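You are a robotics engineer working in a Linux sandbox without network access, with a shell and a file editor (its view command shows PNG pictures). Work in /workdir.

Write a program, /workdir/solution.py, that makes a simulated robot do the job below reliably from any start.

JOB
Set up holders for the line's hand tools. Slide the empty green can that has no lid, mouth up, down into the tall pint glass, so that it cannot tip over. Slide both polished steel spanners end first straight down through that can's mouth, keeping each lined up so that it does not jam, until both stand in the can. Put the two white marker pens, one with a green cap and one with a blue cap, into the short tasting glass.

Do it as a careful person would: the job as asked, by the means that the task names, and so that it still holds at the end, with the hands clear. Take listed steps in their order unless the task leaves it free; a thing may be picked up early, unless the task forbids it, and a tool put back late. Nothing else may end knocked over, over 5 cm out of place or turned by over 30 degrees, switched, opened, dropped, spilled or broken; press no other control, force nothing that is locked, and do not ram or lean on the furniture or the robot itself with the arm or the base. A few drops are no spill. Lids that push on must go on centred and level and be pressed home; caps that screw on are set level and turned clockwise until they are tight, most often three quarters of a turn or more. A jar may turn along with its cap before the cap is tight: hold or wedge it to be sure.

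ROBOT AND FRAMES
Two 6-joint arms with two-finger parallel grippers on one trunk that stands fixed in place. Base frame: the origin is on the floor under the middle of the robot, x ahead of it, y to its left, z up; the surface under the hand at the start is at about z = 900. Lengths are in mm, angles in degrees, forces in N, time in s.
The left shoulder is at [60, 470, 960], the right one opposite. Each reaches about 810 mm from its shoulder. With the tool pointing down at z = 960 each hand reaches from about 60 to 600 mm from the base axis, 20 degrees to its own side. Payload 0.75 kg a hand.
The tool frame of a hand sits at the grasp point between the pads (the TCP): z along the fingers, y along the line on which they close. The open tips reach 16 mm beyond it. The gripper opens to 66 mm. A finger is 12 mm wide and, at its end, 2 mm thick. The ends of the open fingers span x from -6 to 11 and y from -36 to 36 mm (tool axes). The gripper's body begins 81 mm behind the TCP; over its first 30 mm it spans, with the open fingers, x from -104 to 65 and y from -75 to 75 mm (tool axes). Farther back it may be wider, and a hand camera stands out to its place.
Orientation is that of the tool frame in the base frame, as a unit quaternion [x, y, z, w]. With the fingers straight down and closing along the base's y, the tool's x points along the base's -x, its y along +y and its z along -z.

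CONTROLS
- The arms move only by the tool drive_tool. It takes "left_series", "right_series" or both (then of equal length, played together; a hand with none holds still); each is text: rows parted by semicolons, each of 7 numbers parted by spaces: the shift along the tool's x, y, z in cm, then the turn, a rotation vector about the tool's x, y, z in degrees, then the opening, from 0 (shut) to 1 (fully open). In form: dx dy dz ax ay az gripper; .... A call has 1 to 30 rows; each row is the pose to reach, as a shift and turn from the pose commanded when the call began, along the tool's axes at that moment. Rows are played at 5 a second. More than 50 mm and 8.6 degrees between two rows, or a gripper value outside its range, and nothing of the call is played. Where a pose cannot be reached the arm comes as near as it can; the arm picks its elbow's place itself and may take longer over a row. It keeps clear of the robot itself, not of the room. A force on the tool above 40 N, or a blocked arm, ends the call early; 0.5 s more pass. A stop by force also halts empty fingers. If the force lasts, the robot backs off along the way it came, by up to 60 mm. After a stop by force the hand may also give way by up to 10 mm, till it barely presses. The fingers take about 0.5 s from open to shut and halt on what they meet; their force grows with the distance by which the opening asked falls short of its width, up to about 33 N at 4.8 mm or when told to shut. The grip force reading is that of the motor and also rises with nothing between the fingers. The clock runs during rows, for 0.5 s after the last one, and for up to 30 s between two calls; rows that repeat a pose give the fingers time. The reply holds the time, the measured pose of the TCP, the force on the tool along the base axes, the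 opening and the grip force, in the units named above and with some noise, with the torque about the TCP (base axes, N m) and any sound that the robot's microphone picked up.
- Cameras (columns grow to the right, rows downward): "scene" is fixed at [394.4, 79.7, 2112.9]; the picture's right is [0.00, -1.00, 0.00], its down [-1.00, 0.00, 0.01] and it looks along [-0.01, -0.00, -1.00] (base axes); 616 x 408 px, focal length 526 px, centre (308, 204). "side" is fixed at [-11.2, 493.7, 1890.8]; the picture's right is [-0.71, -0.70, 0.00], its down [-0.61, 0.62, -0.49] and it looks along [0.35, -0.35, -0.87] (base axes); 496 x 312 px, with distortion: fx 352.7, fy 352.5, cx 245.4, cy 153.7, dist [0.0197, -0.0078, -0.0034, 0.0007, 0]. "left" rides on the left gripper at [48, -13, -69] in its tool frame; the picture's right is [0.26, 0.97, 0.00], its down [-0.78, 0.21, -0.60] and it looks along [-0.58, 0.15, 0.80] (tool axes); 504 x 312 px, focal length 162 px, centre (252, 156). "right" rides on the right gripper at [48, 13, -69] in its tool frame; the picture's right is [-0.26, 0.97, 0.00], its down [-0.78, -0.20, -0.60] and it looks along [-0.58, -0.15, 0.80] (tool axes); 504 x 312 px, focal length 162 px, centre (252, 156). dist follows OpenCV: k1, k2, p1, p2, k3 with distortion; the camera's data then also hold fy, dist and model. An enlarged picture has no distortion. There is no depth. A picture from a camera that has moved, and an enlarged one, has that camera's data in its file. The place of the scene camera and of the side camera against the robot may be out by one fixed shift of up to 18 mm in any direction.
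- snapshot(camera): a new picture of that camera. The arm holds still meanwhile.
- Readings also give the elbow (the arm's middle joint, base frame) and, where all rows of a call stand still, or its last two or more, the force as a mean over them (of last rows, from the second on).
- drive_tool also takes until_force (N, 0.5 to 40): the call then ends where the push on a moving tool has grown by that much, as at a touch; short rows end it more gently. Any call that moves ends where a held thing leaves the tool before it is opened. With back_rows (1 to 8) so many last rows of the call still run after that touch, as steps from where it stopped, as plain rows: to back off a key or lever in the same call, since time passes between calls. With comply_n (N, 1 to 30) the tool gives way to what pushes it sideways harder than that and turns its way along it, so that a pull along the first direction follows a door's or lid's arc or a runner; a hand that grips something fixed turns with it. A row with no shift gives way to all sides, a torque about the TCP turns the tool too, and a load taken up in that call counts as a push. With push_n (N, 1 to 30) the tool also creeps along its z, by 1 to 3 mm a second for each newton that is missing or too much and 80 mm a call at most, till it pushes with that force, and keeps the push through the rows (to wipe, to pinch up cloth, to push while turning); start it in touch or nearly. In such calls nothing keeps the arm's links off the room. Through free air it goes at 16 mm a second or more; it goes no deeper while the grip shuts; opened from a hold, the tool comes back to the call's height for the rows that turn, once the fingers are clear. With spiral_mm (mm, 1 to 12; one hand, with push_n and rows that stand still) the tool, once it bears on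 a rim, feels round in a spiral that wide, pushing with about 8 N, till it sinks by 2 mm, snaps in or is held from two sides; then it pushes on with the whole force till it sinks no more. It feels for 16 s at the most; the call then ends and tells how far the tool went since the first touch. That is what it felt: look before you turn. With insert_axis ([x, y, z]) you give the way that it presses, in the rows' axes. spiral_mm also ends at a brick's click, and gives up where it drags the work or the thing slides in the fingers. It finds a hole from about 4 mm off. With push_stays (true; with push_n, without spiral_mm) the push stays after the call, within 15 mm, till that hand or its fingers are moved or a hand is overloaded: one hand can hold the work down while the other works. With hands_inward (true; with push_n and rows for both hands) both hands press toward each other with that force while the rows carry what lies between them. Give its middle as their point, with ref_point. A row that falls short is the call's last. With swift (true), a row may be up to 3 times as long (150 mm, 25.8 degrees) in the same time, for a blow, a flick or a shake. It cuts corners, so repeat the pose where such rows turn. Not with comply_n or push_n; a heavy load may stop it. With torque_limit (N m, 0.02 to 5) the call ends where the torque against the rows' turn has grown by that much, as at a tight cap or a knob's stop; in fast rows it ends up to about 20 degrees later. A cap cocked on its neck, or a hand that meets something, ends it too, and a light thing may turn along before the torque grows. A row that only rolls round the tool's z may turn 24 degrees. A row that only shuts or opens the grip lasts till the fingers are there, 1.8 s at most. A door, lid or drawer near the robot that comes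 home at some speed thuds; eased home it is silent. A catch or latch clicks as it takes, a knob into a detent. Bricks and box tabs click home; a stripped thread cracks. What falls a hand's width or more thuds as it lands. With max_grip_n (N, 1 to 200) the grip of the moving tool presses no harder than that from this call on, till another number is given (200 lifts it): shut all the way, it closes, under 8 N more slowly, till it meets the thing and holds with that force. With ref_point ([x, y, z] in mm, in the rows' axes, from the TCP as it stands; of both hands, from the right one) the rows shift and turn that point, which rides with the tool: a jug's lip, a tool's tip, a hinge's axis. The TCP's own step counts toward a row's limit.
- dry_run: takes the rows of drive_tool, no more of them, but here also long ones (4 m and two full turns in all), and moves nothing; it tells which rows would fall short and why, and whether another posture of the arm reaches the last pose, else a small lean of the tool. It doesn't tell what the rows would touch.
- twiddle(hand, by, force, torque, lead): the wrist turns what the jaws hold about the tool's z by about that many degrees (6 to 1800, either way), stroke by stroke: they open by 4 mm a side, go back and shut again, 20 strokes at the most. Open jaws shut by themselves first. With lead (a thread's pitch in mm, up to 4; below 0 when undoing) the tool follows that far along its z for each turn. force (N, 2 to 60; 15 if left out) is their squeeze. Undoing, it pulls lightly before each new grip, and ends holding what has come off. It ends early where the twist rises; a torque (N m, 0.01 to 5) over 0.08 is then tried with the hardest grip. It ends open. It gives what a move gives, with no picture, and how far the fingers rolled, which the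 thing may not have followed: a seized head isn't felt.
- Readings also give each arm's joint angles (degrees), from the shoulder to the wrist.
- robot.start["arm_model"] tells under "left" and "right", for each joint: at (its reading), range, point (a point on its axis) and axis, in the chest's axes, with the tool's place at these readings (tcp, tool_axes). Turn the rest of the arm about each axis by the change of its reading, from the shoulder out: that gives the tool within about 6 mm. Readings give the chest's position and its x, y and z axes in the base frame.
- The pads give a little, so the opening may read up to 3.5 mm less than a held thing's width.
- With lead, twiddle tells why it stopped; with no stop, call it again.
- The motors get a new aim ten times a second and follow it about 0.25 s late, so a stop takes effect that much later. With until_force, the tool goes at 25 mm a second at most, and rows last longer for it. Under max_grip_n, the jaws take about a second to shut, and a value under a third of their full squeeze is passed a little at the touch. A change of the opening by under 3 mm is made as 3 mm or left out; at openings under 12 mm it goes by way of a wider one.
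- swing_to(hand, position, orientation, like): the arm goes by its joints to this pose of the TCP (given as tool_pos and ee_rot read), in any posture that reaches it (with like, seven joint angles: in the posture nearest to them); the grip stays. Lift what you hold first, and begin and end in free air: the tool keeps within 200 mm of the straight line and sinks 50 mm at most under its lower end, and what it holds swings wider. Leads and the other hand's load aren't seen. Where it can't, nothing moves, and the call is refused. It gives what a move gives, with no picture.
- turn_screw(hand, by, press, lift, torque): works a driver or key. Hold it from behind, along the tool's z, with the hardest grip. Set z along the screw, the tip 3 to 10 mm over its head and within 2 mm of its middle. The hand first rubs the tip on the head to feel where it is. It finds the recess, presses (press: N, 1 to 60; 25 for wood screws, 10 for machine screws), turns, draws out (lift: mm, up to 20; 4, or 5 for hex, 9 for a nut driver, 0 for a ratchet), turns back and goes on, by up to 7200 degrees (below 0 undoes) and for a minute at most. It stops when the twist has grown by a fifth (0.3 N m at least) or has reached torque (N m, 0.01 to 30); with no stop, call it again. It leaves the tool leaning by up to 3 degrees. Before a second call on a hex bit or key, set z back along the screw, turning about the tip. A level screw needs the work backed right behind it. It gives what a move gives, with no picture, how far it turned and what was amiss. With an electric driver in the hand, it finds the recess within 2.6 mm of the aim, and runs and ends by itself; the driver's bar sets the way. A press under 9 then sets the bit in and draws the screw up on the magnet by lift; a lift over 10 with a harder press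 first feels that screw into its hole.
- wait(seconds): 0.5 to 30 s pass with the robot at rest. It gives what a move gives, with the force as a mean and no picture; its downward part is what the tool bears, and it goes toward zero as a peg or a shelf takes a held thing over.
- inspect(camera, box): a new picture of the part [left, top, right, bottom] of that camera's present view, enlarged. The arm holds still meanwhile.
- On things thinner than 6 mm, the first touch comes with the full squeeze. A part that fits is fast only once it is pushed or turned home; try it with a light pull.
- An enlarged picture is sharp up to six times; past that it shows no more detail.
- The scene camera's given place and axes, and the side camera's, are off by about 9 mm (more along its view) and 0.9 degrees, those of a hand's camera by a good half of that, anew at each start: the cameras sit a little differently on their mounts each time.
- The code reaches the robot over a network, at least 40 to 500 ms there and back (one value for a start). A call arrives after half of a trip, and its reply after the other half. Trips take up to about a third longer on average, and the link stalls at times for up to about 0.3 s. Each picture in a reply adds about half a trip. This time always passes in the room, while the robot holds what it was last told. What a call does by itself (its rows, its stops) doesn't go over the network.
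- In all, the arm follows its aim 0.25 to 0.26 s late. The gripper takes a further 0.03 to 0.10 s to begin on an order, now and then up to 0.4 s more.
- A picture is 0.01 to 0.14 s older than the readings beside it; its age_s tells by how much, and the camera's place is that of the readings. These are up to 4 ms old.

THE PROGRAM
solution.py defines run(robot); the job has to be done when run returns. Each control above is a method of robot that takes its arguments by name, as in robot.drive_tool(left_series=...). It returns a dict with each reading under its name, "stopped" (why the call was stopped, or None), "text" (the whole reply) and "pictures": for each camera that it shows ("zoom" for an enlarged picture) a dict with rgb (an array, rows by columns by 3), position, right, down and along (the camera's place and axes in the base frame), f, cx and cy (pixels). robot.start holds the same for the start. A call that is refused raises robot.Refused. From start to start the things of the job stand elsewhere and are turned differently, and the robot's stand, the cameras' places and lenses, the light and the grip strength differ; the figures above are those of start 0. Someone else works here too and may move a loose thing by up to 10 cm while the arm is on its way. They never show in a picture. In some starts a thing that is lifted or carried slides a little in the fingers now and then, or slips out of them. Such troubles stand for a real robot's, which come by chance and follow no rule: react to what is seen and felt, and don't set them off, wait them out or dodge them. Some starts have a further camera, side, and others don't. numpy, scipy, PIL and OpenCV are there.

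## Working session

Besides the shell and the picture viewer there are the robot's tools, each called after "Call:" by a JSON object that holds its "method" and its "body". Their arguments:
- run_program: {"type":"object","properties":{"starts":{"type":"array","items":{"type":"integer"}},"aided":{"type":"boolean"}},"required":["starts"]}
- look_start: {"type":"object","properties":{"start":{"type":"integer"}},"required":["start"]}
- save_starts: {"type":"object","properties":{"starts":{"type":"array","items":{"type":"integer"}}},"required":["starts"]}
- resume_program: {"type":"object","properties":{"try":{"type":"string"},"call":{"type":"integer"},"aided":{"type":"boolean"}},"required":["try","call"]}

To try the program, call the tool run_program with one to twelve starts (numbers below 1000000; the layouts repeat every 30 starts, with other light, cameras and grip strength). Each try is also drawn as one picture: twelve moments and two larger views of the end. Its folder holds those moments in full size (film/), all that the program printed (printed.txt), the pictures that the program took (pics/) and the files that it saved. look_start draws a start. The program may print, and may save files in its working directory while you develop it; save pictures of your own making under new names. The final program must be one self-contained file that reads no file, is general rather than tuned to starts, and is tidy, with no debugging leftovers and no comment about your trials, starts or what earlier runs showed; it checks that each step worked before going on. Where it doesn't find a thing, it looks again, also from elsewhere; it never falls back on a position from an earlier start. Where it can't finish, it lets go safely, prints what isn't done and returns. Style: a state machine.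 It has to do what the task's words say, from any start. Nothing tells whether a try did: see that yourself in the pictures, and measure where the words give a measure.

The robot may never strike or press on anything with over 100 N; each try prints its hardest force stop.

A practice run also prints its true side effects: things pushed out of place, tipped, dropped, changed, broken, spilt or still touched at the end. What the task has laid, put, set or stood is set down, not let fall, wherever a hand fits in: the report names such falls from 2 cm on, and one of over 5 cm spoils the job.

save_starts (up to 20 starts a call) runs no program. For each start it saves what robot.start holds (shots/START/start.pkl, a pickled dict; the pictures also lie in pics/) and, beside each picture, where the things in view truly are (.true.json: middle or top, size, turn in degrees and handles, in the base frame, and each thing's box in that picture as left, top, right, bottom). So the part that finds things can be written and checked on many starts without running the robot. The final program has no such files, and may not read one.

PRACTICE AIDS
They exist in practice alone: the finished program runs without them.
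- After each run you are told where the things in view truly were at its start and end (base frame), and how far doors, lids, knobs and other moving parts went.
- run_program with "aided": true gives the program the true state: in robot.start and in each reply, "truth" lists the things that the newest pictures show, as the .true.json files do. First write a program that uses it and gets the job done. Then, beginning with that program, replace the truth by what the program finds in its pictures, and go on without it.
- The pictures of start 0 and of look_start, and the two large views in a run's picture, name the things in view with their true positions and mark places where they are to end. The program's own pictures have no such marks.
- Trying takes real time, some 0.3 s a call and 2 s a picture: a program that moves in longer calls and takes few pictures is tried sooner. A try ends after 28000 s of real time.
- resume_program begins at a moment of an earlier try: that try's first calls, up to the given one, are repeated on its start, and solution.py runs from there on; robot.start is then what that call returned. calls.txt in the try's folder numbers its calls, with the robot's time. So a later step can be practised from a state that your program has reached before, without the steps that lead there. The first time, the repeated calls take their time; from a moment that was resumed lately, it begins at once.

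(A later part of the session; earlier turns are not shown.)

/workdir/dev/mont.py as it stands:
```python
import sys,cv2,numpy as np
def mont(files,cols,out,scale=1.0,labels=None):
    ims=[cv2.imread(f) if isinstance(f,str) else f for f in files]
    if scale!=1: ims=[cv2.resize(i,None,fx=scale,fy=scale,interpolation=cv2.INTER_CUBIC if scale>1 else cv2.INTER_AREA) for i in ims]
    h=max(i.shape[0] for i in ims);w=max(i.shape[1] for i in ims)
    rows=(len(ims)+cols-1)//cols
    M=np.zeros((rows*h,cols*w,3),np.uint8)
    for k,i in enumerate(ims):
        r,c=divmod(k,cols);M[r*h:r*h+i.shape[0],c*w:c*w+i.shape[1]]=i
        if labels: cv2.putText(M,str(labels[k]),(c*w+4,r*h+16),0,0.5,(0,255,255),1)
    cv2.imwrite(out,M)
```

View /workdir/view/a.png

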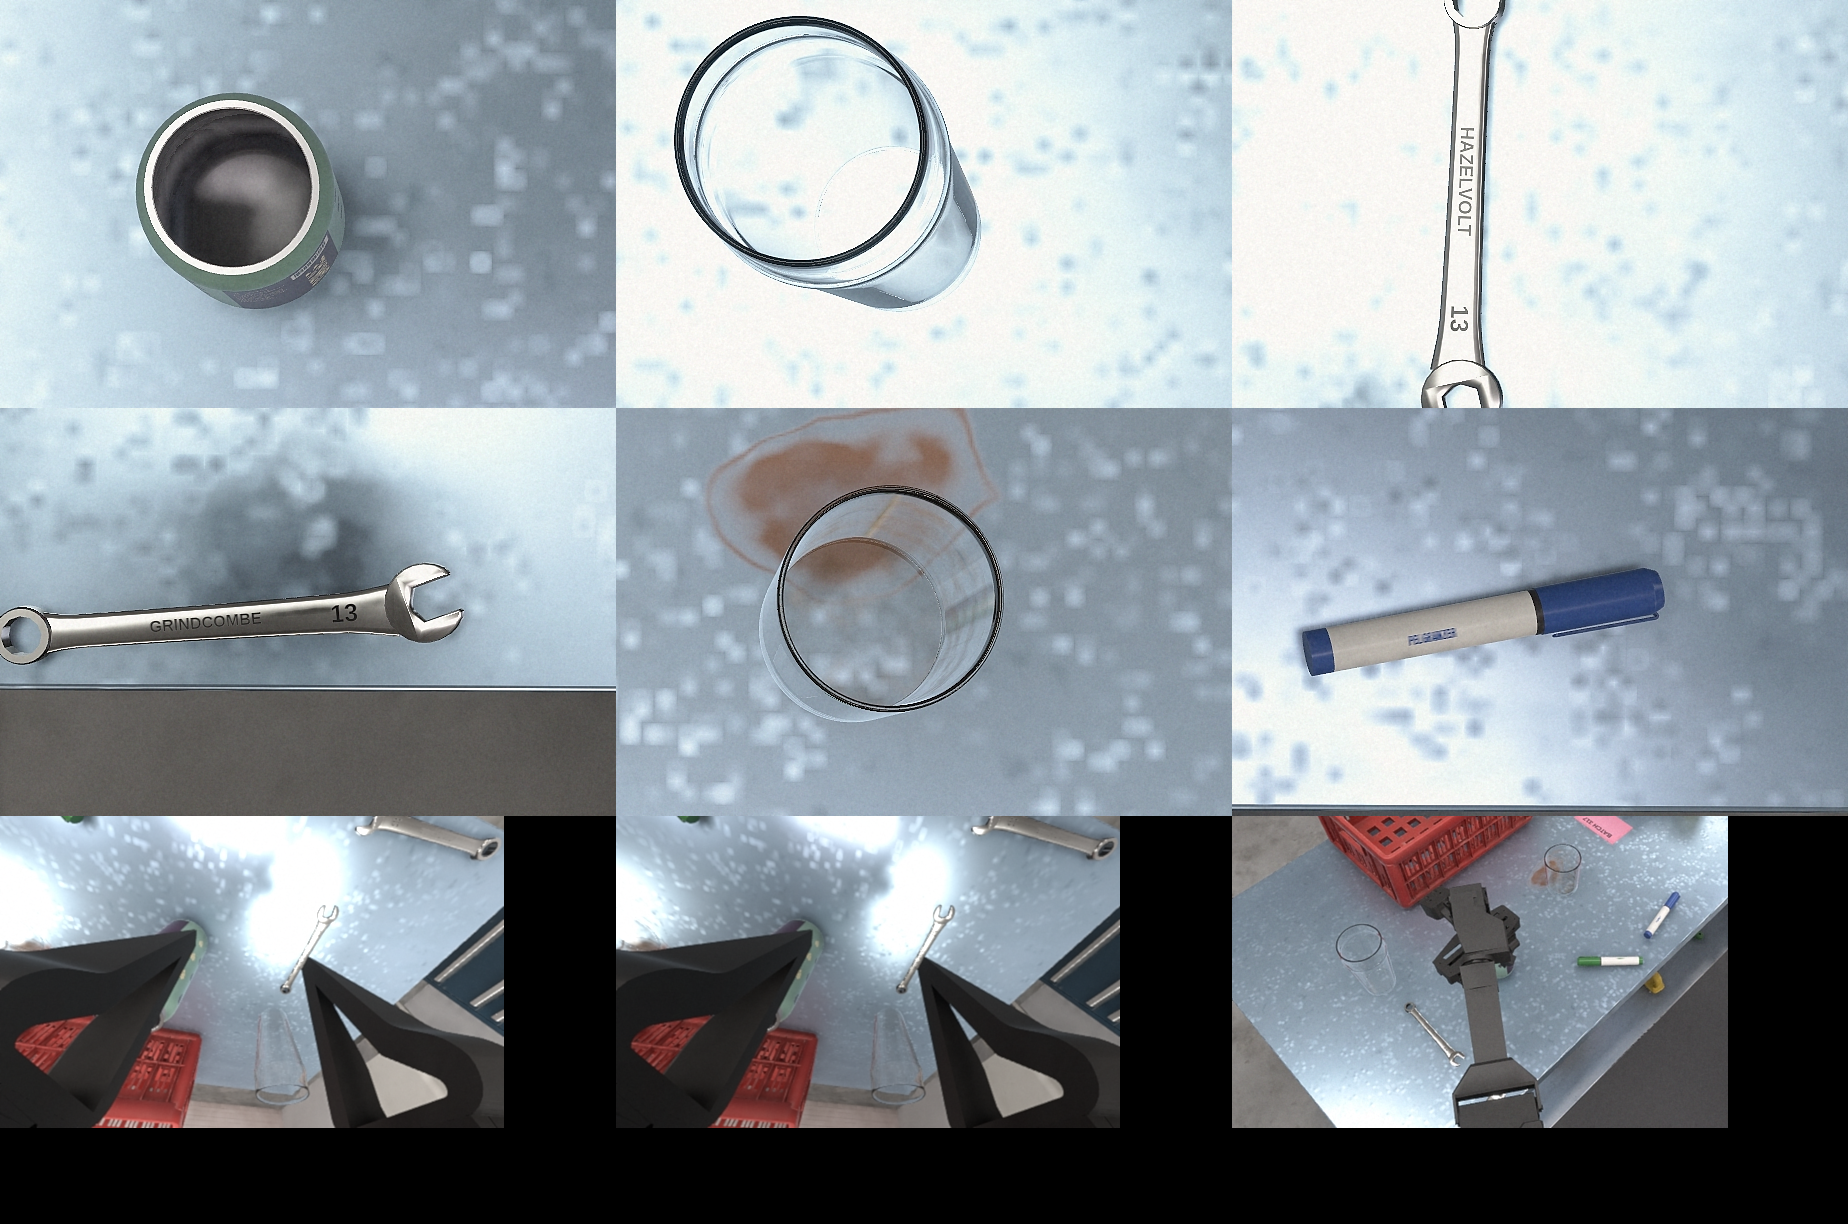

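View /workdir/runs/003_start0/film.png

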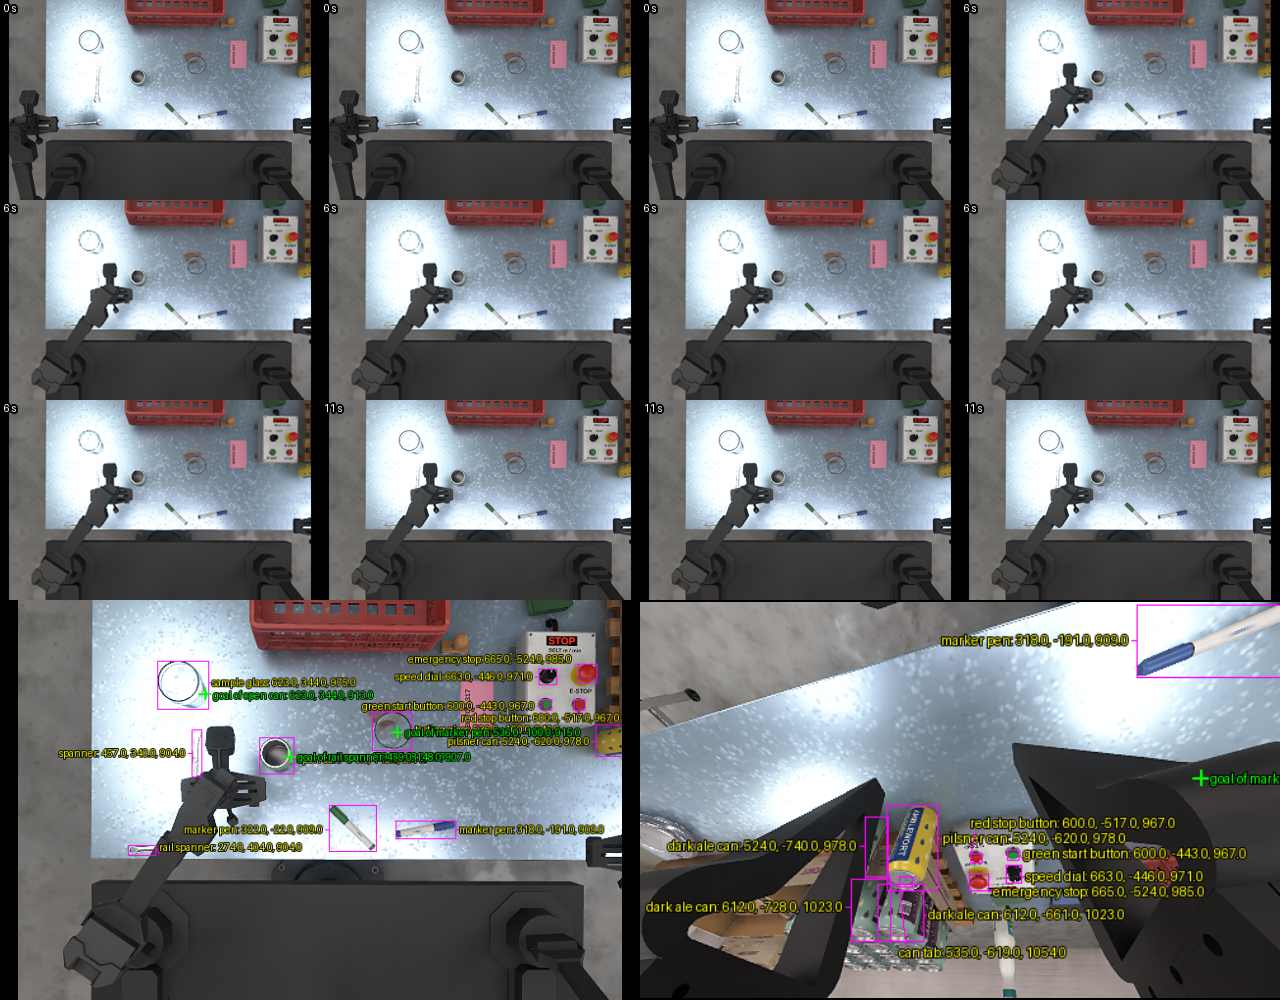

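```bash
cd /workdir && mkdir -p src exp && cat > dev/base0.py <<'E'
import math, time, pickle
import numpy as np, cv2
from scipy.spatial.transform import Rotation as Rot
UP=np.array([0.,0.,1.])
def unit(v): v=np.asarray(v,float); return v/np.linalg.norm(v)
def rot(axis,deg): return Rot.from_rotvec(unit(axis)*math.radians(deg)).as_matrix()
def tool_R(yaw,pitch,roll=0):
    "pitch from straight down (0) to level (90), pointing along yaw"
    R0=np.diag([-1.,1,-1])
    return rot(UP,yaw)@rot([0,1,0],-pitch)@R0@rot(UP,roll)
def proj(p, X):
    d=np.asarray(X,float)-p['position']
    z=d@p['along']
    return np.stack([p['cx']+p['f']*(d@p['right'])/z, p['cy']+p['f']*(d@p['down'])/z],-1)
class Hand:
    def __init__(s,robot,name):
        s.robot=robot; s.name=name; s.take(robot.start); s.cp,s.cR=s.p.copy(),s.R.copy(); s.g=1.0
    def take(s,r):
        n=s.name; s.r=r
        s.p=np.array(r[n+'_tool_pos']); s.R=Rot.from_quat(r[n+'_ee_rot']).as_matrix(); s.q=np.array(r[n+'_joint angles'])
        s.F=np.array(r[n+'_ft_force']); s.open=r[n+'_opening']; s.gf=r[n+'_gripper_force']
        return r
    def swing(s,p,R,like=None):
        kw={} if like is None else {'like':list(like)}
        r=s.robot.swing_to(hand=s.name,position=[float(x) for x in p],orientation=[float(x) for x in Rot.from_matrix(R).as_quat()],**kw)
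        s.cp,s.cR=np.array(p,float),R.copy()
        return s.take(r)
    def line(s,p=None,R=None,g=None,step=20,turn=6,hold=0,**kw):
        p=s.cp if p is None else np.array(p,float); R=s.cR if R is None else R
        if g is not None: s.g=g
        while True:
            d=s.cR.T@(p-s.cp); w=Rot.from_matrix(s.cR.T@R).as_rotvec(degrees=True)
            n=max(1,math.ceil(np.linalg.norm(d)/step-1e-6),math.ceil(np.linalg.norm(w)/turn-1e-6))
            m=min(n,30-hold)
            fr=[(i+1)/n for i in range(m)]
            if m==n: fr+=[1.0]*hold
            rows=';'.join(' '.join(f'{x:.3f}' for x in [*(d*f/10),*(w*f),s.g]) for f in fr)
            r=s.take(s.robot.drive_tool(**{s.name+'_series':rows},**kw))
            if r['stopped']:
                s.cp,s.cR=s.p.copy(),s.R.copy(); return r
            s.cp=s.cp+s.cR@d*fr[-1]; s.cR=s.cR@Rot.from_rotvec(w*fr[-1],degrees=True).as_matrix()
            if m==n: return r
    def wait(s,t=0.5): return s.take(s.robot.wait(seconds=t))
    def err(s): return np.round(s.p-s.cp,1), np.round(Rot.from_matrix(s.R@s.cR.T).as_rotvec(degrees=True),2)
def zoom(robot,cam,pic,X,mag):
    h,w=pic['rgb'].shape[:2]; u,v=proj(pic,X); a,b=w/mag/2,h/mag/2
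    u=min(max(u,a),w-a); v=min(max(v,b),h-b)
    return robot.inspect(camera=cam,box=[int(u-a),int(v-b),int(u+a),int(v+b)])
def truth(r): 
    T={}
    for t in r['truth']:
        T.setdefault(t['name'],[]).append(t)
    return T
E
cat > exp/e1.py <<'E'
def run(robot):
    L=Hand(robot,'left'); Rr=Hand(robot,'right')
    sc=robot.start['pictures']['scene']
    # gripper shape
    for roll in (0,90,-90):
        L.swing([450,100,1250],tool_R(-43,90,roll)); L.wait(1)
        print(roll,L.p,L.q,L.err())
        zoom(robot,'scene',sc,L.p-L.R[:,2]*90,2.2)
    L.line(g=0,hold=3); zoom(robot,'scene',sc,L.p-L.R[:,2]*30,5)
    L.swing([450,100,1250],tool_R(-43,90,0)); L.wait(1); zoom(robot,'scene',sc,L.p-L.R[:,2]*30,5)
    robot.snapshot(camera='left')
    L.line(g=1,hold=3);  zoom(robot,'scene',sc,L.p-L.R[:,2]*30,5)
    robot.snapshot(camera='left')
    # step responses
    L.swing([560,200,1150],tool_R(-28,60,0))
    for t in range(6):
        print('settle',L.r['clock'],L.err(),L.F); L.wait(0.5 if t<4 else 3)
    rad=L.cR[:,2].copy(); rad[2]=0; rad=unit(rad); lat=np.cross(UP,rad)
    for name,ax in (('rad',rad),('lat',lat),('up',UP)):
        p0=L.p.copy(); c0=L.cp.copy(); out=[]
        for d in [2,4,6,8,10,14,12,10,8,6,4,2,0,-2,-4,-8,0]:
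            L.line(c0+ax*d); a=(L.p-p0)@ax; L.wait(1.0)
            out.append(f'{d}:{a:.1f}/{(L.p-p0)@ax:.1f}({L.F@ax:.0f}N)')
        print(name,' '.join(out), L.err())
    # side view of can with right hand
    L.swing([300,470,1158],tool_R(0,0))
    Rr.swing([400,-20,1150],tool_R(60,50)); Rr.swing([430,70,1060],tool_R(60,55)); Rr.wait(1)
    p=robot.snapshot(camera='right')['pictures']['right']
    zoom(robot,'right',p,[479,148,1030],3)
E
cat > dev/mk.sh <<'E'
#!/bin/bash
cd /workdir; cat "$@" > solution.py
E
chmod +x dev/mk.sh; dev/mk.sh dev/base0.py exp/e1.py
```

```text
(no output)
```

Call:
{"method": "run_program", "body": {"starts": [0]}}

```text
start 0: the program ran to its end; ended at 203 s after 133 calls; force stops 0; side effects: none; picture: runs/004_start0/film.png
truly, at the start (base frame, mm): open can middle [479.0, 148.0, 977.0], turned 120.0 degrees; sample glass middle [623.0, 344.0, 975.0], turned -19.0 degrees; spanner middle [457.0, 340.0, 904.0], turned 178.0 degrees; rail spanner middle [274.0, 404.0, 904.0], turned -85.0 degrees; marker pen middle [322.0, -22.0, 909.0], turned 46.0 degrees; tasting glass middle [536.0, -100.0, 946.0], turned -37.0 degrees; marker pen middle [318.0, -191.0, 909.0], turned -79.0 degrees; can tab middle [535.0, -619.0, 1054.0], turned to -0.0 degrees (shut 0.0, open 85.0); pilsner can middle [524.0, -620.0, 978.0], turned -85.0 degrees; green start button middle [600.0, -443.0, 967.0], slid to -0.0 (shut 0.0, open 5.0); red stop button middle [600.0, -517.0, 967.0], slid to -0.0 (shut 0.0, open 5.0); dark ale can middle [612.0, -661.0, 1023.0], turned 28.0 degrees; dark ale can middle [524.0, -740.0, 978.0], turned -50.0 degrees; emergency stop middle [665.0, -524.0, 985.0], slid to 0.0 (shut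 0.0, open 7.0); speed dial middle [663.0, -446.0, 971.0], turned to 0.0 degrees (shut -60.0, open 60.0); dark ale can middle [612.0, -728.0, 1023.0], turned -3.0 degrees
truly, at the end (base frame, mm): open can middle [479.0, 148.0, 977.0], turned 120.0 degrees; sample glass middle [623.0, 344.0, 975.0], turned -19.0 degrees; spanner middle [457.0, 340.0, 904.0], turned 178.0 degrees; rail spanner middle [274.0, 404.0, 904.0], turned -85.0 degrees; marker pen middle [322.0, -22.0, 909.0], turned 46.0 degrees; tasting glass middle [536.0, -100.0, 946.0], turned -37.0 degrees; marker pen middle [318.0, -191.0, 909.0], turned -79.0 degrees
truly, parts that move: can tab turns from 0 (shut) to 85 (open) degrees: -0 at the start, -0 to -0 on the way, -0 at the end; green start button slides from 0 (shut) to 5 (open) mm: -0 at the start, -0 to -0 on the way, -0 at the end; red stop button slides from 0 (shut) to 5 (open) mm: -0 at the start, -0 to -0 on the way, -0 at the end; emergency stop slides from 0 (shut) to 7 (open) mm: 0 at the start, 0 to 0 on the way, 0 at the end; speed dial turns from -60 (shut) to 60 (open) degrees: 0 at the start, 0 to 0 on the way, 0 at the end
0 [ 451.1  100.7 1247.3] [ 43.5  -4.    0.   96.6  13.4  -2.  -13.4] (array([ 1.1,  0.7, -2.7]), array([ 0.54,  0.48, -0.12]))
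90 [ 450.9   99.7 1245.9] [ 43.5  -3.9   0.   96.8   2.2  -2.3 -92.4] (array([ 0.9, -0.3, -4.1]), array([ 0.49,  0.3 , -0.43]))
-90 [ 449.    97.6 1244.6] [44.1 -3.8  0.  96.9 23.1 -2.3 67. ] (array([-1. , -2.4, -5.4]), array([ 0.58,  0.69, -0.1 ]))
settle 29.0 (array([-2.3, -1. , -8.6]), array([ 0.55,  0.81, -0.14])) [-16.2   8.4  -8.3]
settle 30.4 (array([-1.7, -0.4, -8.8]), array([ 0.59,  0.96, -0.13])) [-14.8   8.   -7.5]
settle 31.8 (array([-1.5, -0.4, -8.5]), array([ 0.55,  0.81, -0.14])) [-12.6   6.4  -6.4]
settle 33.1 (array([-1.3, -0.5, -8.1]), array([0.59, 0.8 , 0.01])) [-11.3   6.2  -5.3]
settle 34.5 (array([-1.1, -0.5, -8. ]), array([0.59, 0.8 , 0.01])) [-12.1   5.4  -4.8]
settle 38.7 (array([-0.7, -0.3, -7.5]), array([0.59, 0.8 , 0.01])) [-7.4  4.8 -2.9]
rad 2:1.1/1.2(-15N) 4:3.3/3.6(-16N) 6:5.8/6.1(-16N) 8:7.2/8.0(-17N) 10:9.6/10.0(-17N) 14:12.8/13.1(-17N) 12:13.1/13.1(0N) 10:12.6/12.6(10N) 8:11.7/11.5(12N) 6:10.5/10.2(15N) 4:9.7/9.4(18N) 2:8.9/8.6(18N) 0:7.0/6.6(20N) -2:5.1/4.8(19N) -4:3.2/2.9(19N) -8:-1.4/-1.8(20N) 0:-0.0/0.6(-10N) (array([  0.3,  -0.2, -15.8]), array([0.98, 1.55, 0.13]))
lat 2:1.1/1.2(-1N) 4:3.0/3.1(-2N) 6:4.9/5.0(-2N) 8:7.2/7.4(-1N) 10:8.7/8.8(-1N) 14:12.3/12.7(-1N) 12:12.8/12.7(1N) 10:10.8/10.7(1N) 8:8.9/8.8(2N) 6:8.1/7.6(1N) 4:6.0/5.8(1N) 2:3.6/3.4(1N) 0:1.4/1.1(1N) -2:-0.7/-0.8(1N) -4:-2.5/-2.7(1N) -8:-7.2/-7.4(1N) 0:-1.6/-0.4(-1N) (array([  1.6,  -1.3, -12.5]), array([0.8 , 1.23, 0.1 ]))
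up 2:-0.5/0.0(-5N) 4:0.6/1.6(-7N) 6:2.6/3.2(-6N) 8:3.5/4.3(-8N) 10:5.4/6.2(-7N) 14:10.1/10.9(-8N) 12:11.3/11.7(-2N) 10:12.2/11.8(5N) 8:11.9/10.2(7N) 6:9.6/8.9(7N) 4:8.2/7.3(6N) 2:5.1/4.4(6N) 0:3.8/2.9(7N) -2:1.1/0.3(7N) -4:-0.8/-1.8(5N) -8:-4.0/-5.9(6N) 0:-4.2/-3.5(-7N) (array([  1.7,  -0.8, -16. ]), array([0.96, 1.46, 0.15]))
```

```bash
cd /workdir && ls runs/004_start0/pics/*.png && python3 -c "
import sys,glob; sys.path.insert(0,'dev')
from mont import *
f=sorted(glob.glob('runs/004_start0/pics/*.png'))[4:]
mont(f,3,'view/a.png')
"
```

```text
runs/004_start0/pics/000_left.png
runs/004_start0/pics/000_right.png
runs/004_start0/pics/000_scene.png
runs/004_start0/pics/000_side.png
runs/004_start0/pics/004_zoom.png
runs/004_start0/pics/007_zoom.png
runs/004_start0/pics/012_zoom.png
runs/004_start0/pics/014_zoom.png
runs/004_start0/pics/018_zoom.png
runs/004_start0/pics/019_left.png
runs/004_start0/pics/022_zoom.png
runs/004_start0/pics/023_left.png
runs/004_start0/pics/161_right.png
runs/004_start0/pics/162_zoom.png
```

View /workdir/view/a.png

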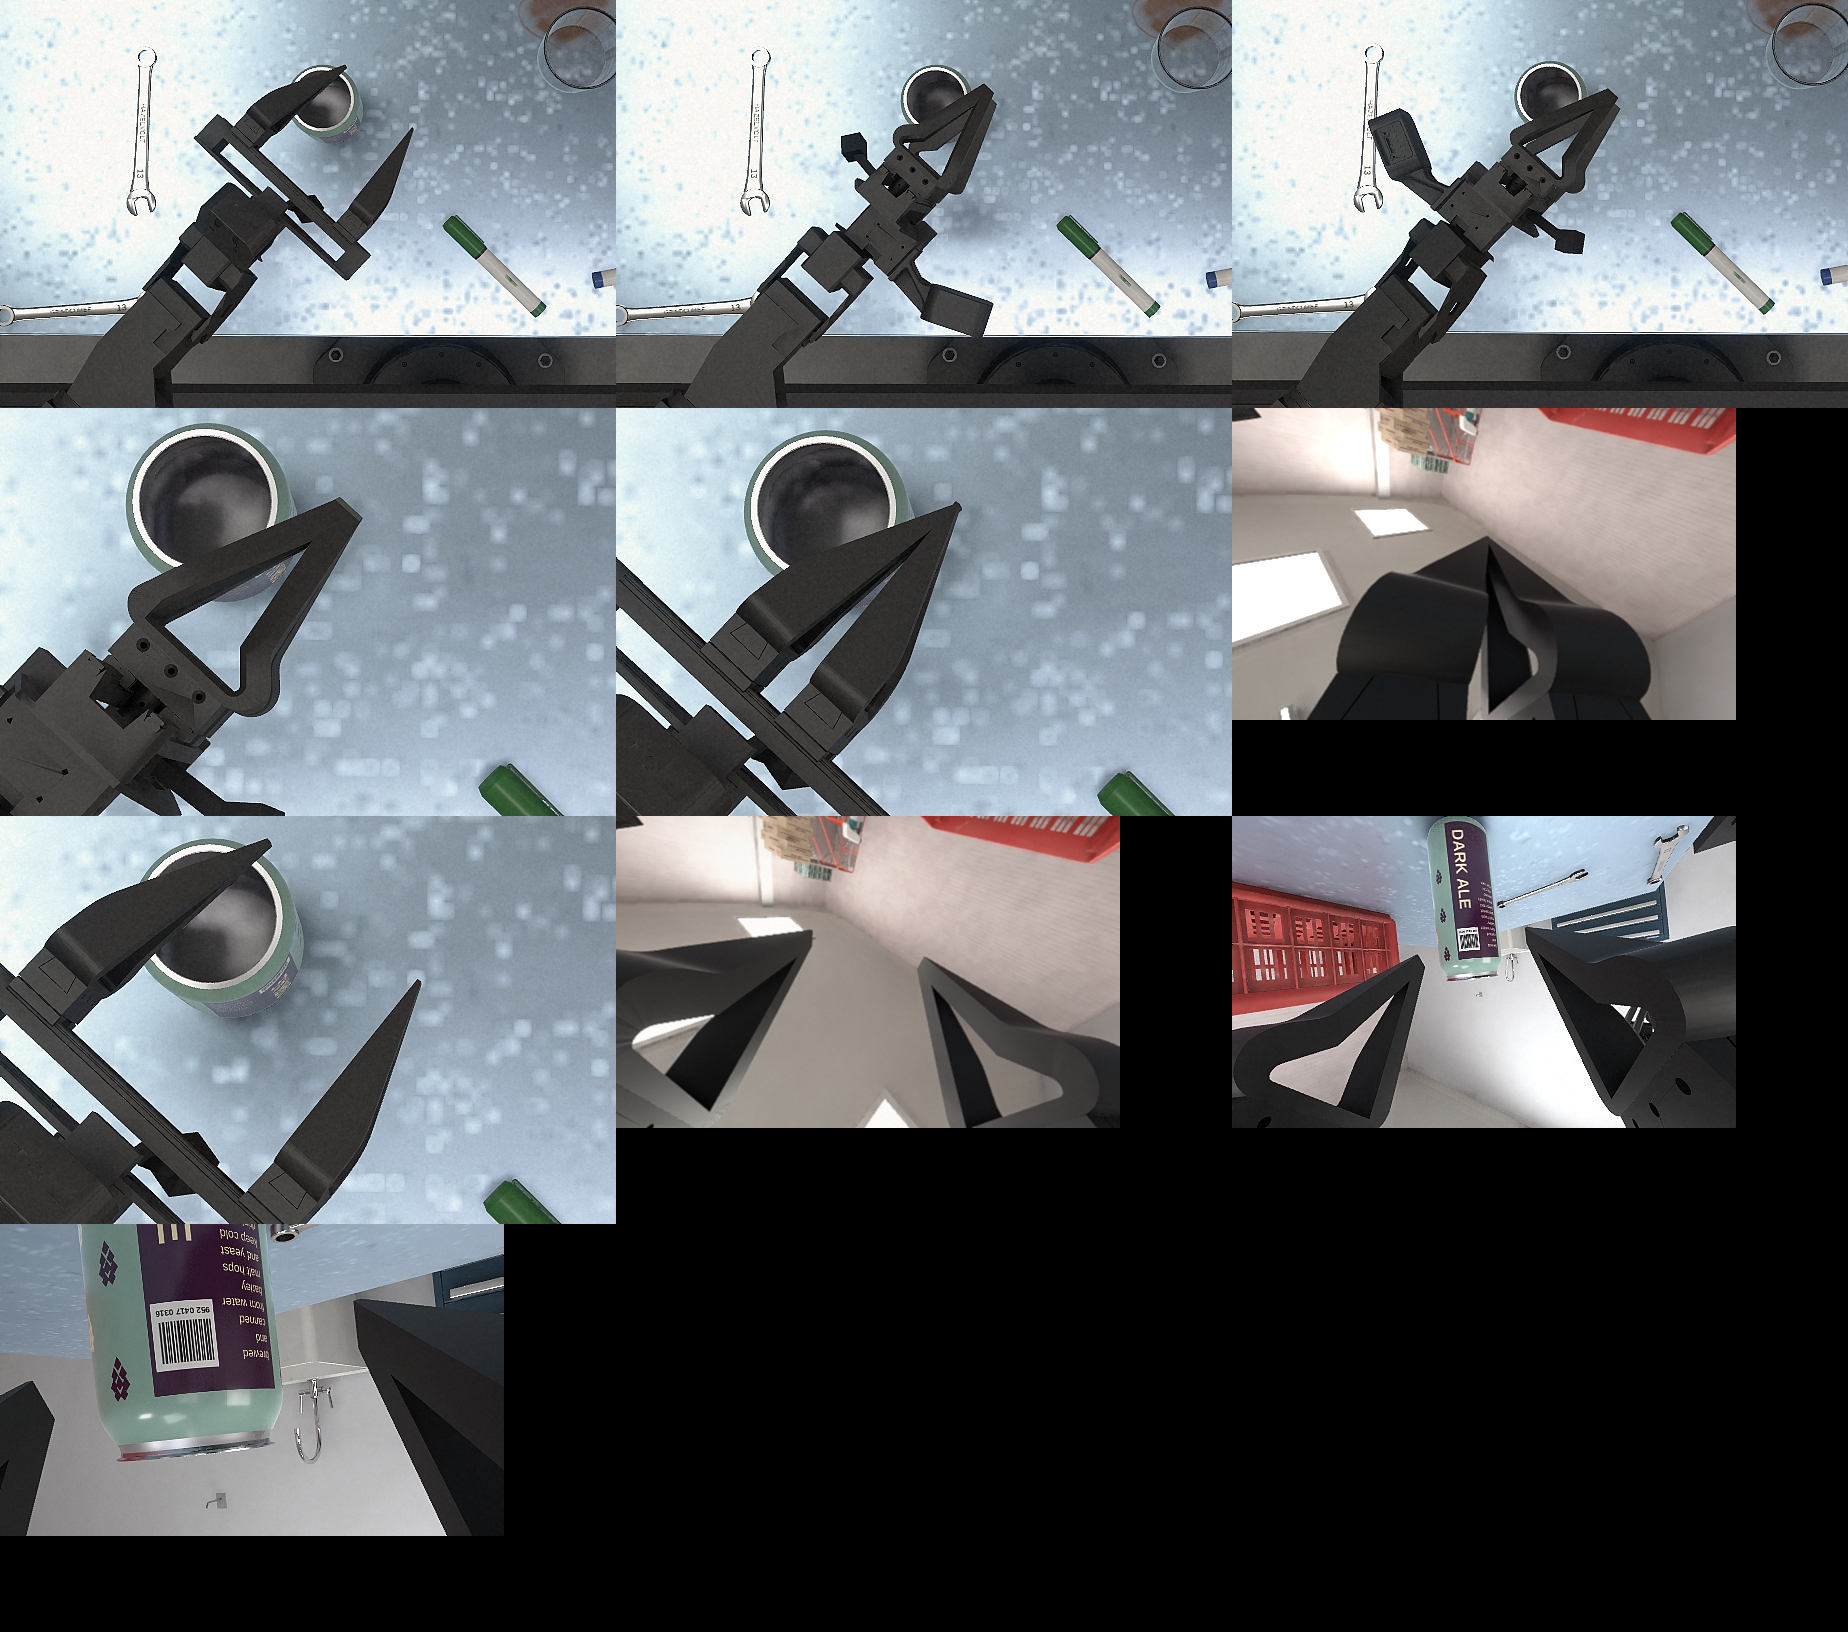

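```bash
cd /workdir && cat > exp/e2.py <<'E'
def run(robot):
    L=Hand(robot,'left'); Rr=Hand(robot,'right')
    log=[]
    def shot(H,tag):
        H.wait(0.7)
        r=robot.snapshot(camera=H.name)
        log.append(dict(tag=tag,hand=H.name,pic=r['pictures'][H.name],truth=r['truth'],p=H.p,R=H.R,q=H.q,cp=H.cp,cR=H.cR))
    r=robot.snapshot(camera='scene'); log.append(dict(tag='scene',pic=r['pictures']['scene'],truth=r['truth']))
    for H,sg in ((L,1),(Rr,-1)):
        P=[([330,250,1130],-39,0,0),([330,250,1130],-39,0,60),([330,250,1130],-39,0,120),([330,250,1130],-39,0,-60),([330,250,1130],-39,0,-120),
           ([330,250,1200],-39,0,0),([330,250,1200],-39,25,0),([400,200,1150],-39,25,0),([400,200,1150],-39,25,150),([450,150,1150],-39,45,150),([450,150,1250],-39,60,165),([500,150,1250],-39,70,165),
           ([450,150,1150],-39,45,0),([330,100,1130],-54,20,0),([330,100,1130],-54,20,90),([330,100,1130],-20,30,0),([330,100,1130],-90,30,0),([300,350,1130],-30,0,0),([330,250,1130],-39,0,0)]
        for p,yaw,pitch,roll in P:
            try:
                H.swing([p[0],sg*p[1],p[2]],tool_R(sg*yaw,pitch,sg*roll)); shot(H,(p,yaw,pitch,roll))
            except robot.Refused as e: print('refused',p,yaw,pitch,roll,e)
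        H.swing([300,sg*470,1158],tool_R(0,0))
    pickle.dump(log,open('log.pkl','wb'))
E
dev/mk.sh dev/base0.py exp/e2.py
```

```text
(no output)
```

Call:
{"method": "run_program", "body": {"starts": [0,1,2], "aided": true}}

```text
start 0: the program ran to its end; ended at 163 s after 117 calls; force stops 0; side effects: none; picture: runs/005_start0/film.png
truly, at the start (base frame, mm): open can middle [479.0, 148.0, 977.0], turned 120.0 degrees; sample glass middle [623.0, 344.0, 975.0], turned -19.0 degrees; spanner middle [457.0, 340.0, 904.0], turned 178.0 degrees; rail spanner middle [274.0, 404.0, 904.0], turned -85.0 degrees; marker pen middle [322.0, -22.0, 909.0], turned 46.0 degrees; tasting glass middle [536.0, -100.0, 946.0], turned -37.0 degrees; marker pen middle [318.0, -191.0, 909.0], turned -79.0 degrees; can tab middle [535.0, -619.0, 1054.0], turned to -0.0 degrees (shut 0.0, open 85.0); pilsner can middle [524.0, -620.0, 978.0], turned -85.0 degrees; green start button middle [600.0, -443.0, 967.0], slid to -0.0 (shut 0.0, open 5.0); red stop button middle [600.0, -517.0, 967.0], slid to -0.0 (shut 0.0, open 5.0); dark ale can middle [612.0, -661.0, 1023.0], turned 28.0 degrees; dark ale can middle [524.0, -740.0, 978.0], turned -50.0 degrees; emergency stop middle [665.0, -524.0, 985.0], slid to 0.0 (shut 0.0, open 7.0); speed dial middle [663.0, -446.0, 971.0], turned to 0.0 degrees (shut -60.0, open 60.0); dark ale can middle [612.0, -728.0, 1023.0], turned -3.0 degrees
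truly, at the end (base frame, mm): open can middle [479.0, 148.0, 977.0], turned 120.0 degrees; sample glass middle [623.0, 344.0, 975.0], turned -19.0 degrees; spanner middle [457.0, 340.0, 904.0], turned 178.0 degrees; rail spanner middle [274.0, 404.0, 904.0], turned -85.0 degrees; marker pen middle [322.0, -22.0, 909.0], turned 46.0 degrees; tasting glass middle [536.0, -100.0, 946.0], turned -37.0 degrees; marker pen middle [318.0, -191.0, 909.0], turned -79.0 degrees; can tab middle [535.0, -619.0, 1054.0], turned to -0.0 degrees (shut 0.0, open 85.0); pilsner can middle [524.0, -620.0, 978.0], turned -85.0 degrees; green start button middle [600.0, -443.0, 967.0], slid to -0.0 (shut 0.0, open 5.0); red stop button middle [600.0, -517.0, 967.0], slid to -0.0 (shut 0.0, open 5.0); dark ale can middle [612.0, -661.0, 1023.0], turned 28.0 degrees; dark ale can middle [524.0, -740.0, 978.0], turned -50.0 degrees; emergency stop middle [665.0, -524.0, 985.0], slid to 0.0 (shut 0.0, open 7.0); speed dial middle [663.0, -446.0, 971.0], turned to 0.0 degrees (shut -60.0, open 60.0); batch card middle [600.0, -310.0, 901.0], turned 0.0 degrees
truly, parts that move: can tab turns from 0 (shut) to 85 (open) degrees: -0 at the start, -0 to -0 on the way, -0 at the end; green start button slides from 0 (shut) to 5 (open) mm: -0 at the start, -0 to -0 on the way, -0 at the end; red stop button slides from 0 (shut) to 5 (open) mm: -0 at the start, -0 to -0 on the way, -0 at the end; emergency stop slides from 0 (shut) to 7 (open) mm: 0 at the start, 0 to 0 on the way, 0 at the end; speed dial turns from -60 (shut) to 60 (open) degrees: 0 at the start, 0 to 0 on the way, 0 at the end

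start 1: the program ran to its end; ended at 123 s after 117 calls; force stops 0; side effects: none; picture: runs/005_start1/film.png
truly, at the start (base frame, mm): open can middle [379.0, 41.0, 977.0], turned 103.0 degrees; sample glass middle [568.0, 277.0, 975.0], turned -150.0 degrees; spanner middle [431.0, 221.0, 904.0], turned -59.0 degrees; rail spanner middle [314.0, 332.0, 904.0], turned -90.0 degrees; marker pen middle [484.0, -275.0, 909.0], turned 103.0 degrees; tasting glass middle [606.0, -60.0, 946.0], turned 50.0 degrees; marker pen middle [366.0, -91.0, 909.0], turned -78.0 degrees; can tab middle [535.0, -619.0, 1054.0], turned to -0.0 degrees (shut 0.0, open 85.0); pilsner can middle [524.0, -620.0, 978.0], turned -85.0 degrees; green start button middle [600.0, -443.0, 967.0], slid to -0.0 (shut 0.0, open 5.0); red stop button middle [600.0, -517.0, 967.0], slid to -0.0 (shut 0.0, open 5.0); can tab middle [608.0, -652.0, 1099.0], turned to -0.0 degrees (shut 0.0, open 85.0); dark ale can middle [612.0, -661.0, 1023.0], turned 28.0 degrees; dark ale can middle [524.0, -740.0, 978.0], turned -50.0 degrees; emergency stop middle [665.0, -524.0, 985.0], slid to 0.0 (shut 0.0, open 7.0); speed dial middle [663.0, -446.0, 971.0], turned to 0.0 degrees (shut -60.0, open 60.0)
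truly, at the end (base frame, mm): open can middle [379.0, 41.0, 977.0], turned 103.0 degrees; sample glass middle [568.0, 277.0, 975.0], turned -150.0 degrees; spanner middle [431.0, 221.0, 904.0], turned -59.0 degrees; rail spanner middle [314.0, 332.0, 904.0], turned -90.0 degrees; marker pen middle [484.0, -275.0, 909.0], turned 103.0 degrees; tasting glass middle [606.0, -60.0, 946.0], turned 50.0 degrees; marker pen middle [366.0, -91.0, 909.0], turned -78.0 degrees; can tab middle [535.0, -619.0, 1054.0], turned to -0.0 degrees (shut 0.0, open 85.0); pilsner can middle [524.0, -620.0, 978.0], turned -85.0 degrees; green start button middle [600.0, -443.0, 967.0], slid to -0.0 (shut 0.0, open 5.0); red stop button middle [600.0, -517.0, 967.0], slid to -0.0 (shut 0.0, open 5.0); can tab middle [608.0, -652.0, 1099.0], turned to -0.0 degrees (shut 0.0, open 85.0); dark ale can middle [612.0, -661.0, 1023.0], turned 28.0 degrees; dark ale can middle [524.0, -740.0, 978.0], turned -50.0 degrees; emergency stop middle [665.0, -524.0, 985.0], slid to 0.0 (shut 0.0, open 7.0); speed dial middle [663.0, -446.0, 971.0], turned to 0.0 degrees (shut -60.0, open 60.0)
truly, parts that move: can tab turns from 0 (shut) to 85 (open) degrees: -0 at the start, -0 to -0 on the way, -0 at the end; green start button slides from 0 (shut) to 5 (open) mm: -0 at the start, -0 to -0 on the way, -0 at the end; red stop button slides from 0 (shut) to 5 (open) mm: -0 at the start, -0 to -0 on the way, -0 at the end; can tab turns from 0 (shut) to 85 (open) degrees: -0 at the start, -0 to -0 on the way, -0 at the end; emergency stop slides from 0 (shut) to 7 (open) mm: 0 at the start, 0 to 0 on the way, 0 at the end; speed dial turns from -60 (shut) to 60 (open) degrees: 0 at the start, 0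 to 0 on the way, 0 at the end; can tab turns from 0 (shut) to 85 (open) degrees: -0 at the start, -0 to -0 on the way, -0 at the end

start 2: the program ran to its end; ended at 168 s after 117 calls; force stops 0; side effects: none; picture: runs/005_start2/film.png
truly, at the start (base frame, mm): open can middle [452.0, 96.0, 977.0], turned 178.0 degrees; sample glass middle [519.0, 225.0, 975.0], turned 3.0 degrees; spanner middle [496.0, 324.0, 904.0], turned 164.0 degrees; rail spanner middle [300.0, 269.0, 904.0], turned -63.0 degrees; marker pen middle [443.0, -80.0, 909.0], turned -171.0 degrees; tasting glass middle [621.0, 7.0, 946.0], turned -117.0 degrees; marker pen middle [319.0, 27.0, 909.0], turned 157.0 degrees; can tab middle [535.0, -569.0, 1054.0], turned to -0.0 degrees (shut 0.0, open 85.0); pilsner can middle [524.0, -570.0, 978.0], turned -85.0 degrees; can tab middle [608.0, -602.0, 1099.0], turned to -0.0 degrees (shut 0.0, open 85.0); red stop button middle [600.0, -467.0, 967.0], slid to -0.0 (shut 0.0, open 5.0); dark ale can middle [524.0, -690.0, 978.0], turned -50.0 degrees; green start button middle [600.0, -393.0, 967.0], slid to -0.0 (shut 0.0, open 5.0); dark ale can middle [612.0, -611.0, 1023.0], turned 28.0 degrees; dark ale can middle [612.0, -678.0, 1023.0], turned -3.0 degrees; emergency stop middle [665.0, -474.0, 985.0], slid to 0.0 (shut 0.0, open 7.0)
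truly, at the end (base frame, mm): open can middle [452.0, 96.0, 977.0], turned 178.0 degrees; sample glass middle [519.0, 225.0, 975.0], turned 3.0 degrees; spanner middle [496.0, 324.0, 904.0], turned 164.0 degrees; rail spanner middle [300.0, 269.0, 904.0], turned -63.0 degrees; marker pen middle [443.0, -80.0, 909.0], turned -171.0 degrees; tasting glass middle [621.0, 7.0, 946.0], turned -117.0 degrees; marker pen middle [319.0, 27.0, 909.0], turned 157.0 degrees; can tab middle [535.0, -569.0, 1054.0], turned to -0.0 degrees (shut 0.0, open 85.0); pilsner can middle [524.0, -570.0, 978.0], turned -85.0 degrees; can tab middle [608.0, -602.0, 1099.0], turned to -0.0 degrees (shut 0.0, open 85.0); red stop button middle [600.0, -467.0, 967.0], slid to -0.0 (shut 0.0, open 5.0); green start button middle [600.0, -393.0, 967.0], slid to -0.0 (shut 0.0, open 5.0); dark ale can middle [524.0, -690.0, 978.0], turned -50.0 degrees; dark ale can middle [612.0, -611.0, 1023.0], turned 28.0 degrees; dark ale can middle [612.0, -678.0, 1023.0], turned -3.0 degrees; emergency stop middle [665.0, -474.0, 985.0], slid to 0.0 (shut 0.0, open 7.0)
truly, parts that move: can tab turns from 0 (shut) to 85 (open) degrees: -0 at the start, -0 to -0 on the way, -0 at the end; can tab turns from 0 (shut) to 85 (open) degrees: -0 at the start, -0 to -0 on the way, -0 at the end; red stop button slides from 0 (shut) to 5 (open) mm: -0 at the start, -0 to -0 on the way, -0 at the end; green start button slides from 0 (shut) to 5 (open) mm: -0 at the start, -0 to -0 on the way, -0 at the end; emergency stop slides from 0 (shut) to 7 (open) mm: 0 at the start, 0 to 0 on the way, 0 at the end; can tab turns from 0 (shut) to 85 (open) degrees: -0 at the start, -0 to -0 on the way, -0 at the end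; speed dial turns from -60 (shut) to 60 (open) degrees: 0 at the start, 0 to 0 on the way, 0 at the end
```

```bash
cd /workdir && cat > dev/fitbox.py <<'E'
import sys,pickle,numpy as np
sys.path.insert(0,'/workdir/dev')
from base0 import *
from scipy.optimize import least_squares
A=np.linspace(0,2*np.pi,48,endpoint=False); C=np.stack([np.cos(A),np.sin(A),0*A],1)
def rev(prof): return np.concatenate([C*r+[0,0,z] for r,z in prof])
def model(t):
    n=t['name']; c=np.array(t['centre'])
    if t.get('tilt',0)>3: return None
    if n=='open can': return rev([(26,0),(33,9),(33,139),(29.3,154)])+[c[0],c[1],900]
    if n=='sample glass': return rev([(30,0),(43,118),(42.2,150)])+[c[0],c[1],900]
    if n=='tasting glass': return rev([(35,0),(39.5,92)])+[c[0],c[1],900]
    if n=='marker pen':
        P=np.concatenate([np.stack([0*A+x,9*np.cos(A),9*np.sin(A)],1) for x in(-67.5,67.5)])
        return P@rot(UP,t['yaw']).T+c
    if 'spanner' in n:
        return None
def camera(pic,x):
    Rc=np.stack([pic['right'],pic['down'],pic['along']],1); Rc=Rot.from_rotvec(x[3:],degrees=True).as_matrix()@Rc
    return dict(pic,position=pic['position']+x[:3],right=Rc[:,0],down=Rc[:,1],along=Rc[:,2])
def resid(x,pic,T):
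    cam=camera(pic,x); h,w=pic['rgb'].shape[:2]; out=[]
    for t in T:
        M=model(t)
        if M is None or 'box' not in t: continue
        b=t['box']
        if min(b[0],b[1])<=0 or b[2]>=w or b[3]>=h: continue
        uv=proj(cam,M); out+=list(np.r_[uv.min(0),uv.max(0)]-b)
    return np.array(out)
def fit(pic,T):
    if len(resid(np.zeros(6),pic,T))<8: return None
    s=least_squares(lambda x:np.r_[resid(x,pic,T),x[:3]/30,x[3:]/20],np.zeros(6),loss='soft_l1')
    return s.x,resid(s.x,pic,T)
if __name__=='__main__':
  for d in sys.argv[1:]:
    log=pickle.load(open(d+'/log.pkl','rb'))
    np.set_printoptions(precision=1,suppress=True,linewidth=200)
    for e in log:
        f=fit(e['pic'],e['truth'])
        if f is None: continue
        x,r=f
        if 'R' in e:
            dR=Rot.from_rotvec(x[3:],degrees=True).as_matrix()
            tcp=e['pic']['position']+x[:3]+dR@(e['p']-e['pic']['position'])-e['p']
            print(e['hand'][0],e['tag'][1:],'n',len(r),'rms %.1f'%r.std(),'tcp',tcp,'rot',x[3:],'| tool tcp',e['R'].T@tcp,'rot',e['R'].T@x[3:])
        else: print(x,r)
E
python3 dev/fitbox.py runs/005_start0 runs/005_start1
```

```text
(no output)
```

```bash
cd /workdir && python3 -c "
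import pickle
log=pickle.load(open('runs/005_start0/log.pkl','rb'))
print(len(log)); print(log[1]['truth'][:3])"; ls runs/005_start0/pics | head -12; cat runs/005_start0/printed.txt
```

```text
39
[{'name': 'open can', 'centre': [479.0, 148.0, 977.0], 'size': [66.0, 66.0, 154.0], 'yaw': 120.0, 'tilt': 0, 'foot_top_z': [900.0, 1054.0]}, {'name': 'sample glass', 'centre': [623.0, 344.0, 975.0], 'size': [87.0, 84.0, 150.0], 'yaw': -19.0, 'tilt': 0, 'foot_top_z': [900.0, 1050.0]}, {'name': 'spanner', 'centre': [457.0, 340.0, 904.0], 'size': [174.0, 30.0, 9.0], 'yaw': 178.0, 'tilt': 1, 'foot_top_z': [898.0, 909.0], 'handles': [[456.0, 341.0, 904.0]]}]
000_left.json
000_left.png
000_right.json
000_right.png
000_scene.json
000_scene.png
000_side.json
000_side.png
001_scene.json
001_scene.png
004_left.json
004_left.png
```

```bash
cd /workdir && cat > dev/ov.py <<'E'
import sys,pickle,numpy as np
sys.path.insert(0,'/workdir/dev')
from base0 import *
from mont import mont
A=np.linspace(0,2*np.pi,49); C=np.stack([np.cos(A),np.sin(A),0*A],1)
def curves(t):
    n=t['name']; c=np.array(t['centre']); b=np.array([c[0],c[1],900])
    if n=='open can': return [C*29.3+b+[0,0,154],C*26+b]
    if n=='sample glass': return [C*41+b+[0,0,150],C*30+b]
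    if n=='tasting glass': return [C*38.5+b+[0,0,92],C*35+b]
    if n=='marker pen' or 'spanner' in n:
        a,w=t['size'][0]/2,7 if 'spanner' in n else 9
        return [np.array([[a,w,0],[a,-w,0],[-a,-w,0],[-a,w,0],[a,w,0]])@rot(UP,t['yaw']).T+c]
    return []
def overlay(pic,T,s=1):
    im=cv2.resize(pic['rgb'][:,:,::-1],None,fx=s,fy=s,interpolation=cv2.INTER_CUBIC)
    for t in T:
        for P in curves(t):
            if ((P-pic['position'])@pic['along']).min()<10: continue
            cv2.polylines(im,[np.round((proj(pic,P)*s-0.5)*16).astype(np.int32)],False,(0,0,255),1,cv2.LINE_AA,4)
    return im
if __name__=='__main__':
    log=pickle.load(open(sys.argv[1]+'/log.pkl','rb')); T=log[0]['truth']
    idx=[int(x) for x in sys.argv[2].split(',')]
    mont([overlay(log[i]['pic'],T) for i in idx],4,'view/a.png',labels=[f"{i} {log[i]['tag'][1:]}" for i in idx])
E
python3 dev/ov.py runs/005_start1 1,2,3,4,5,6,7,9,10,11,12,13,20,22,26,29
```

```text
(no output)
```

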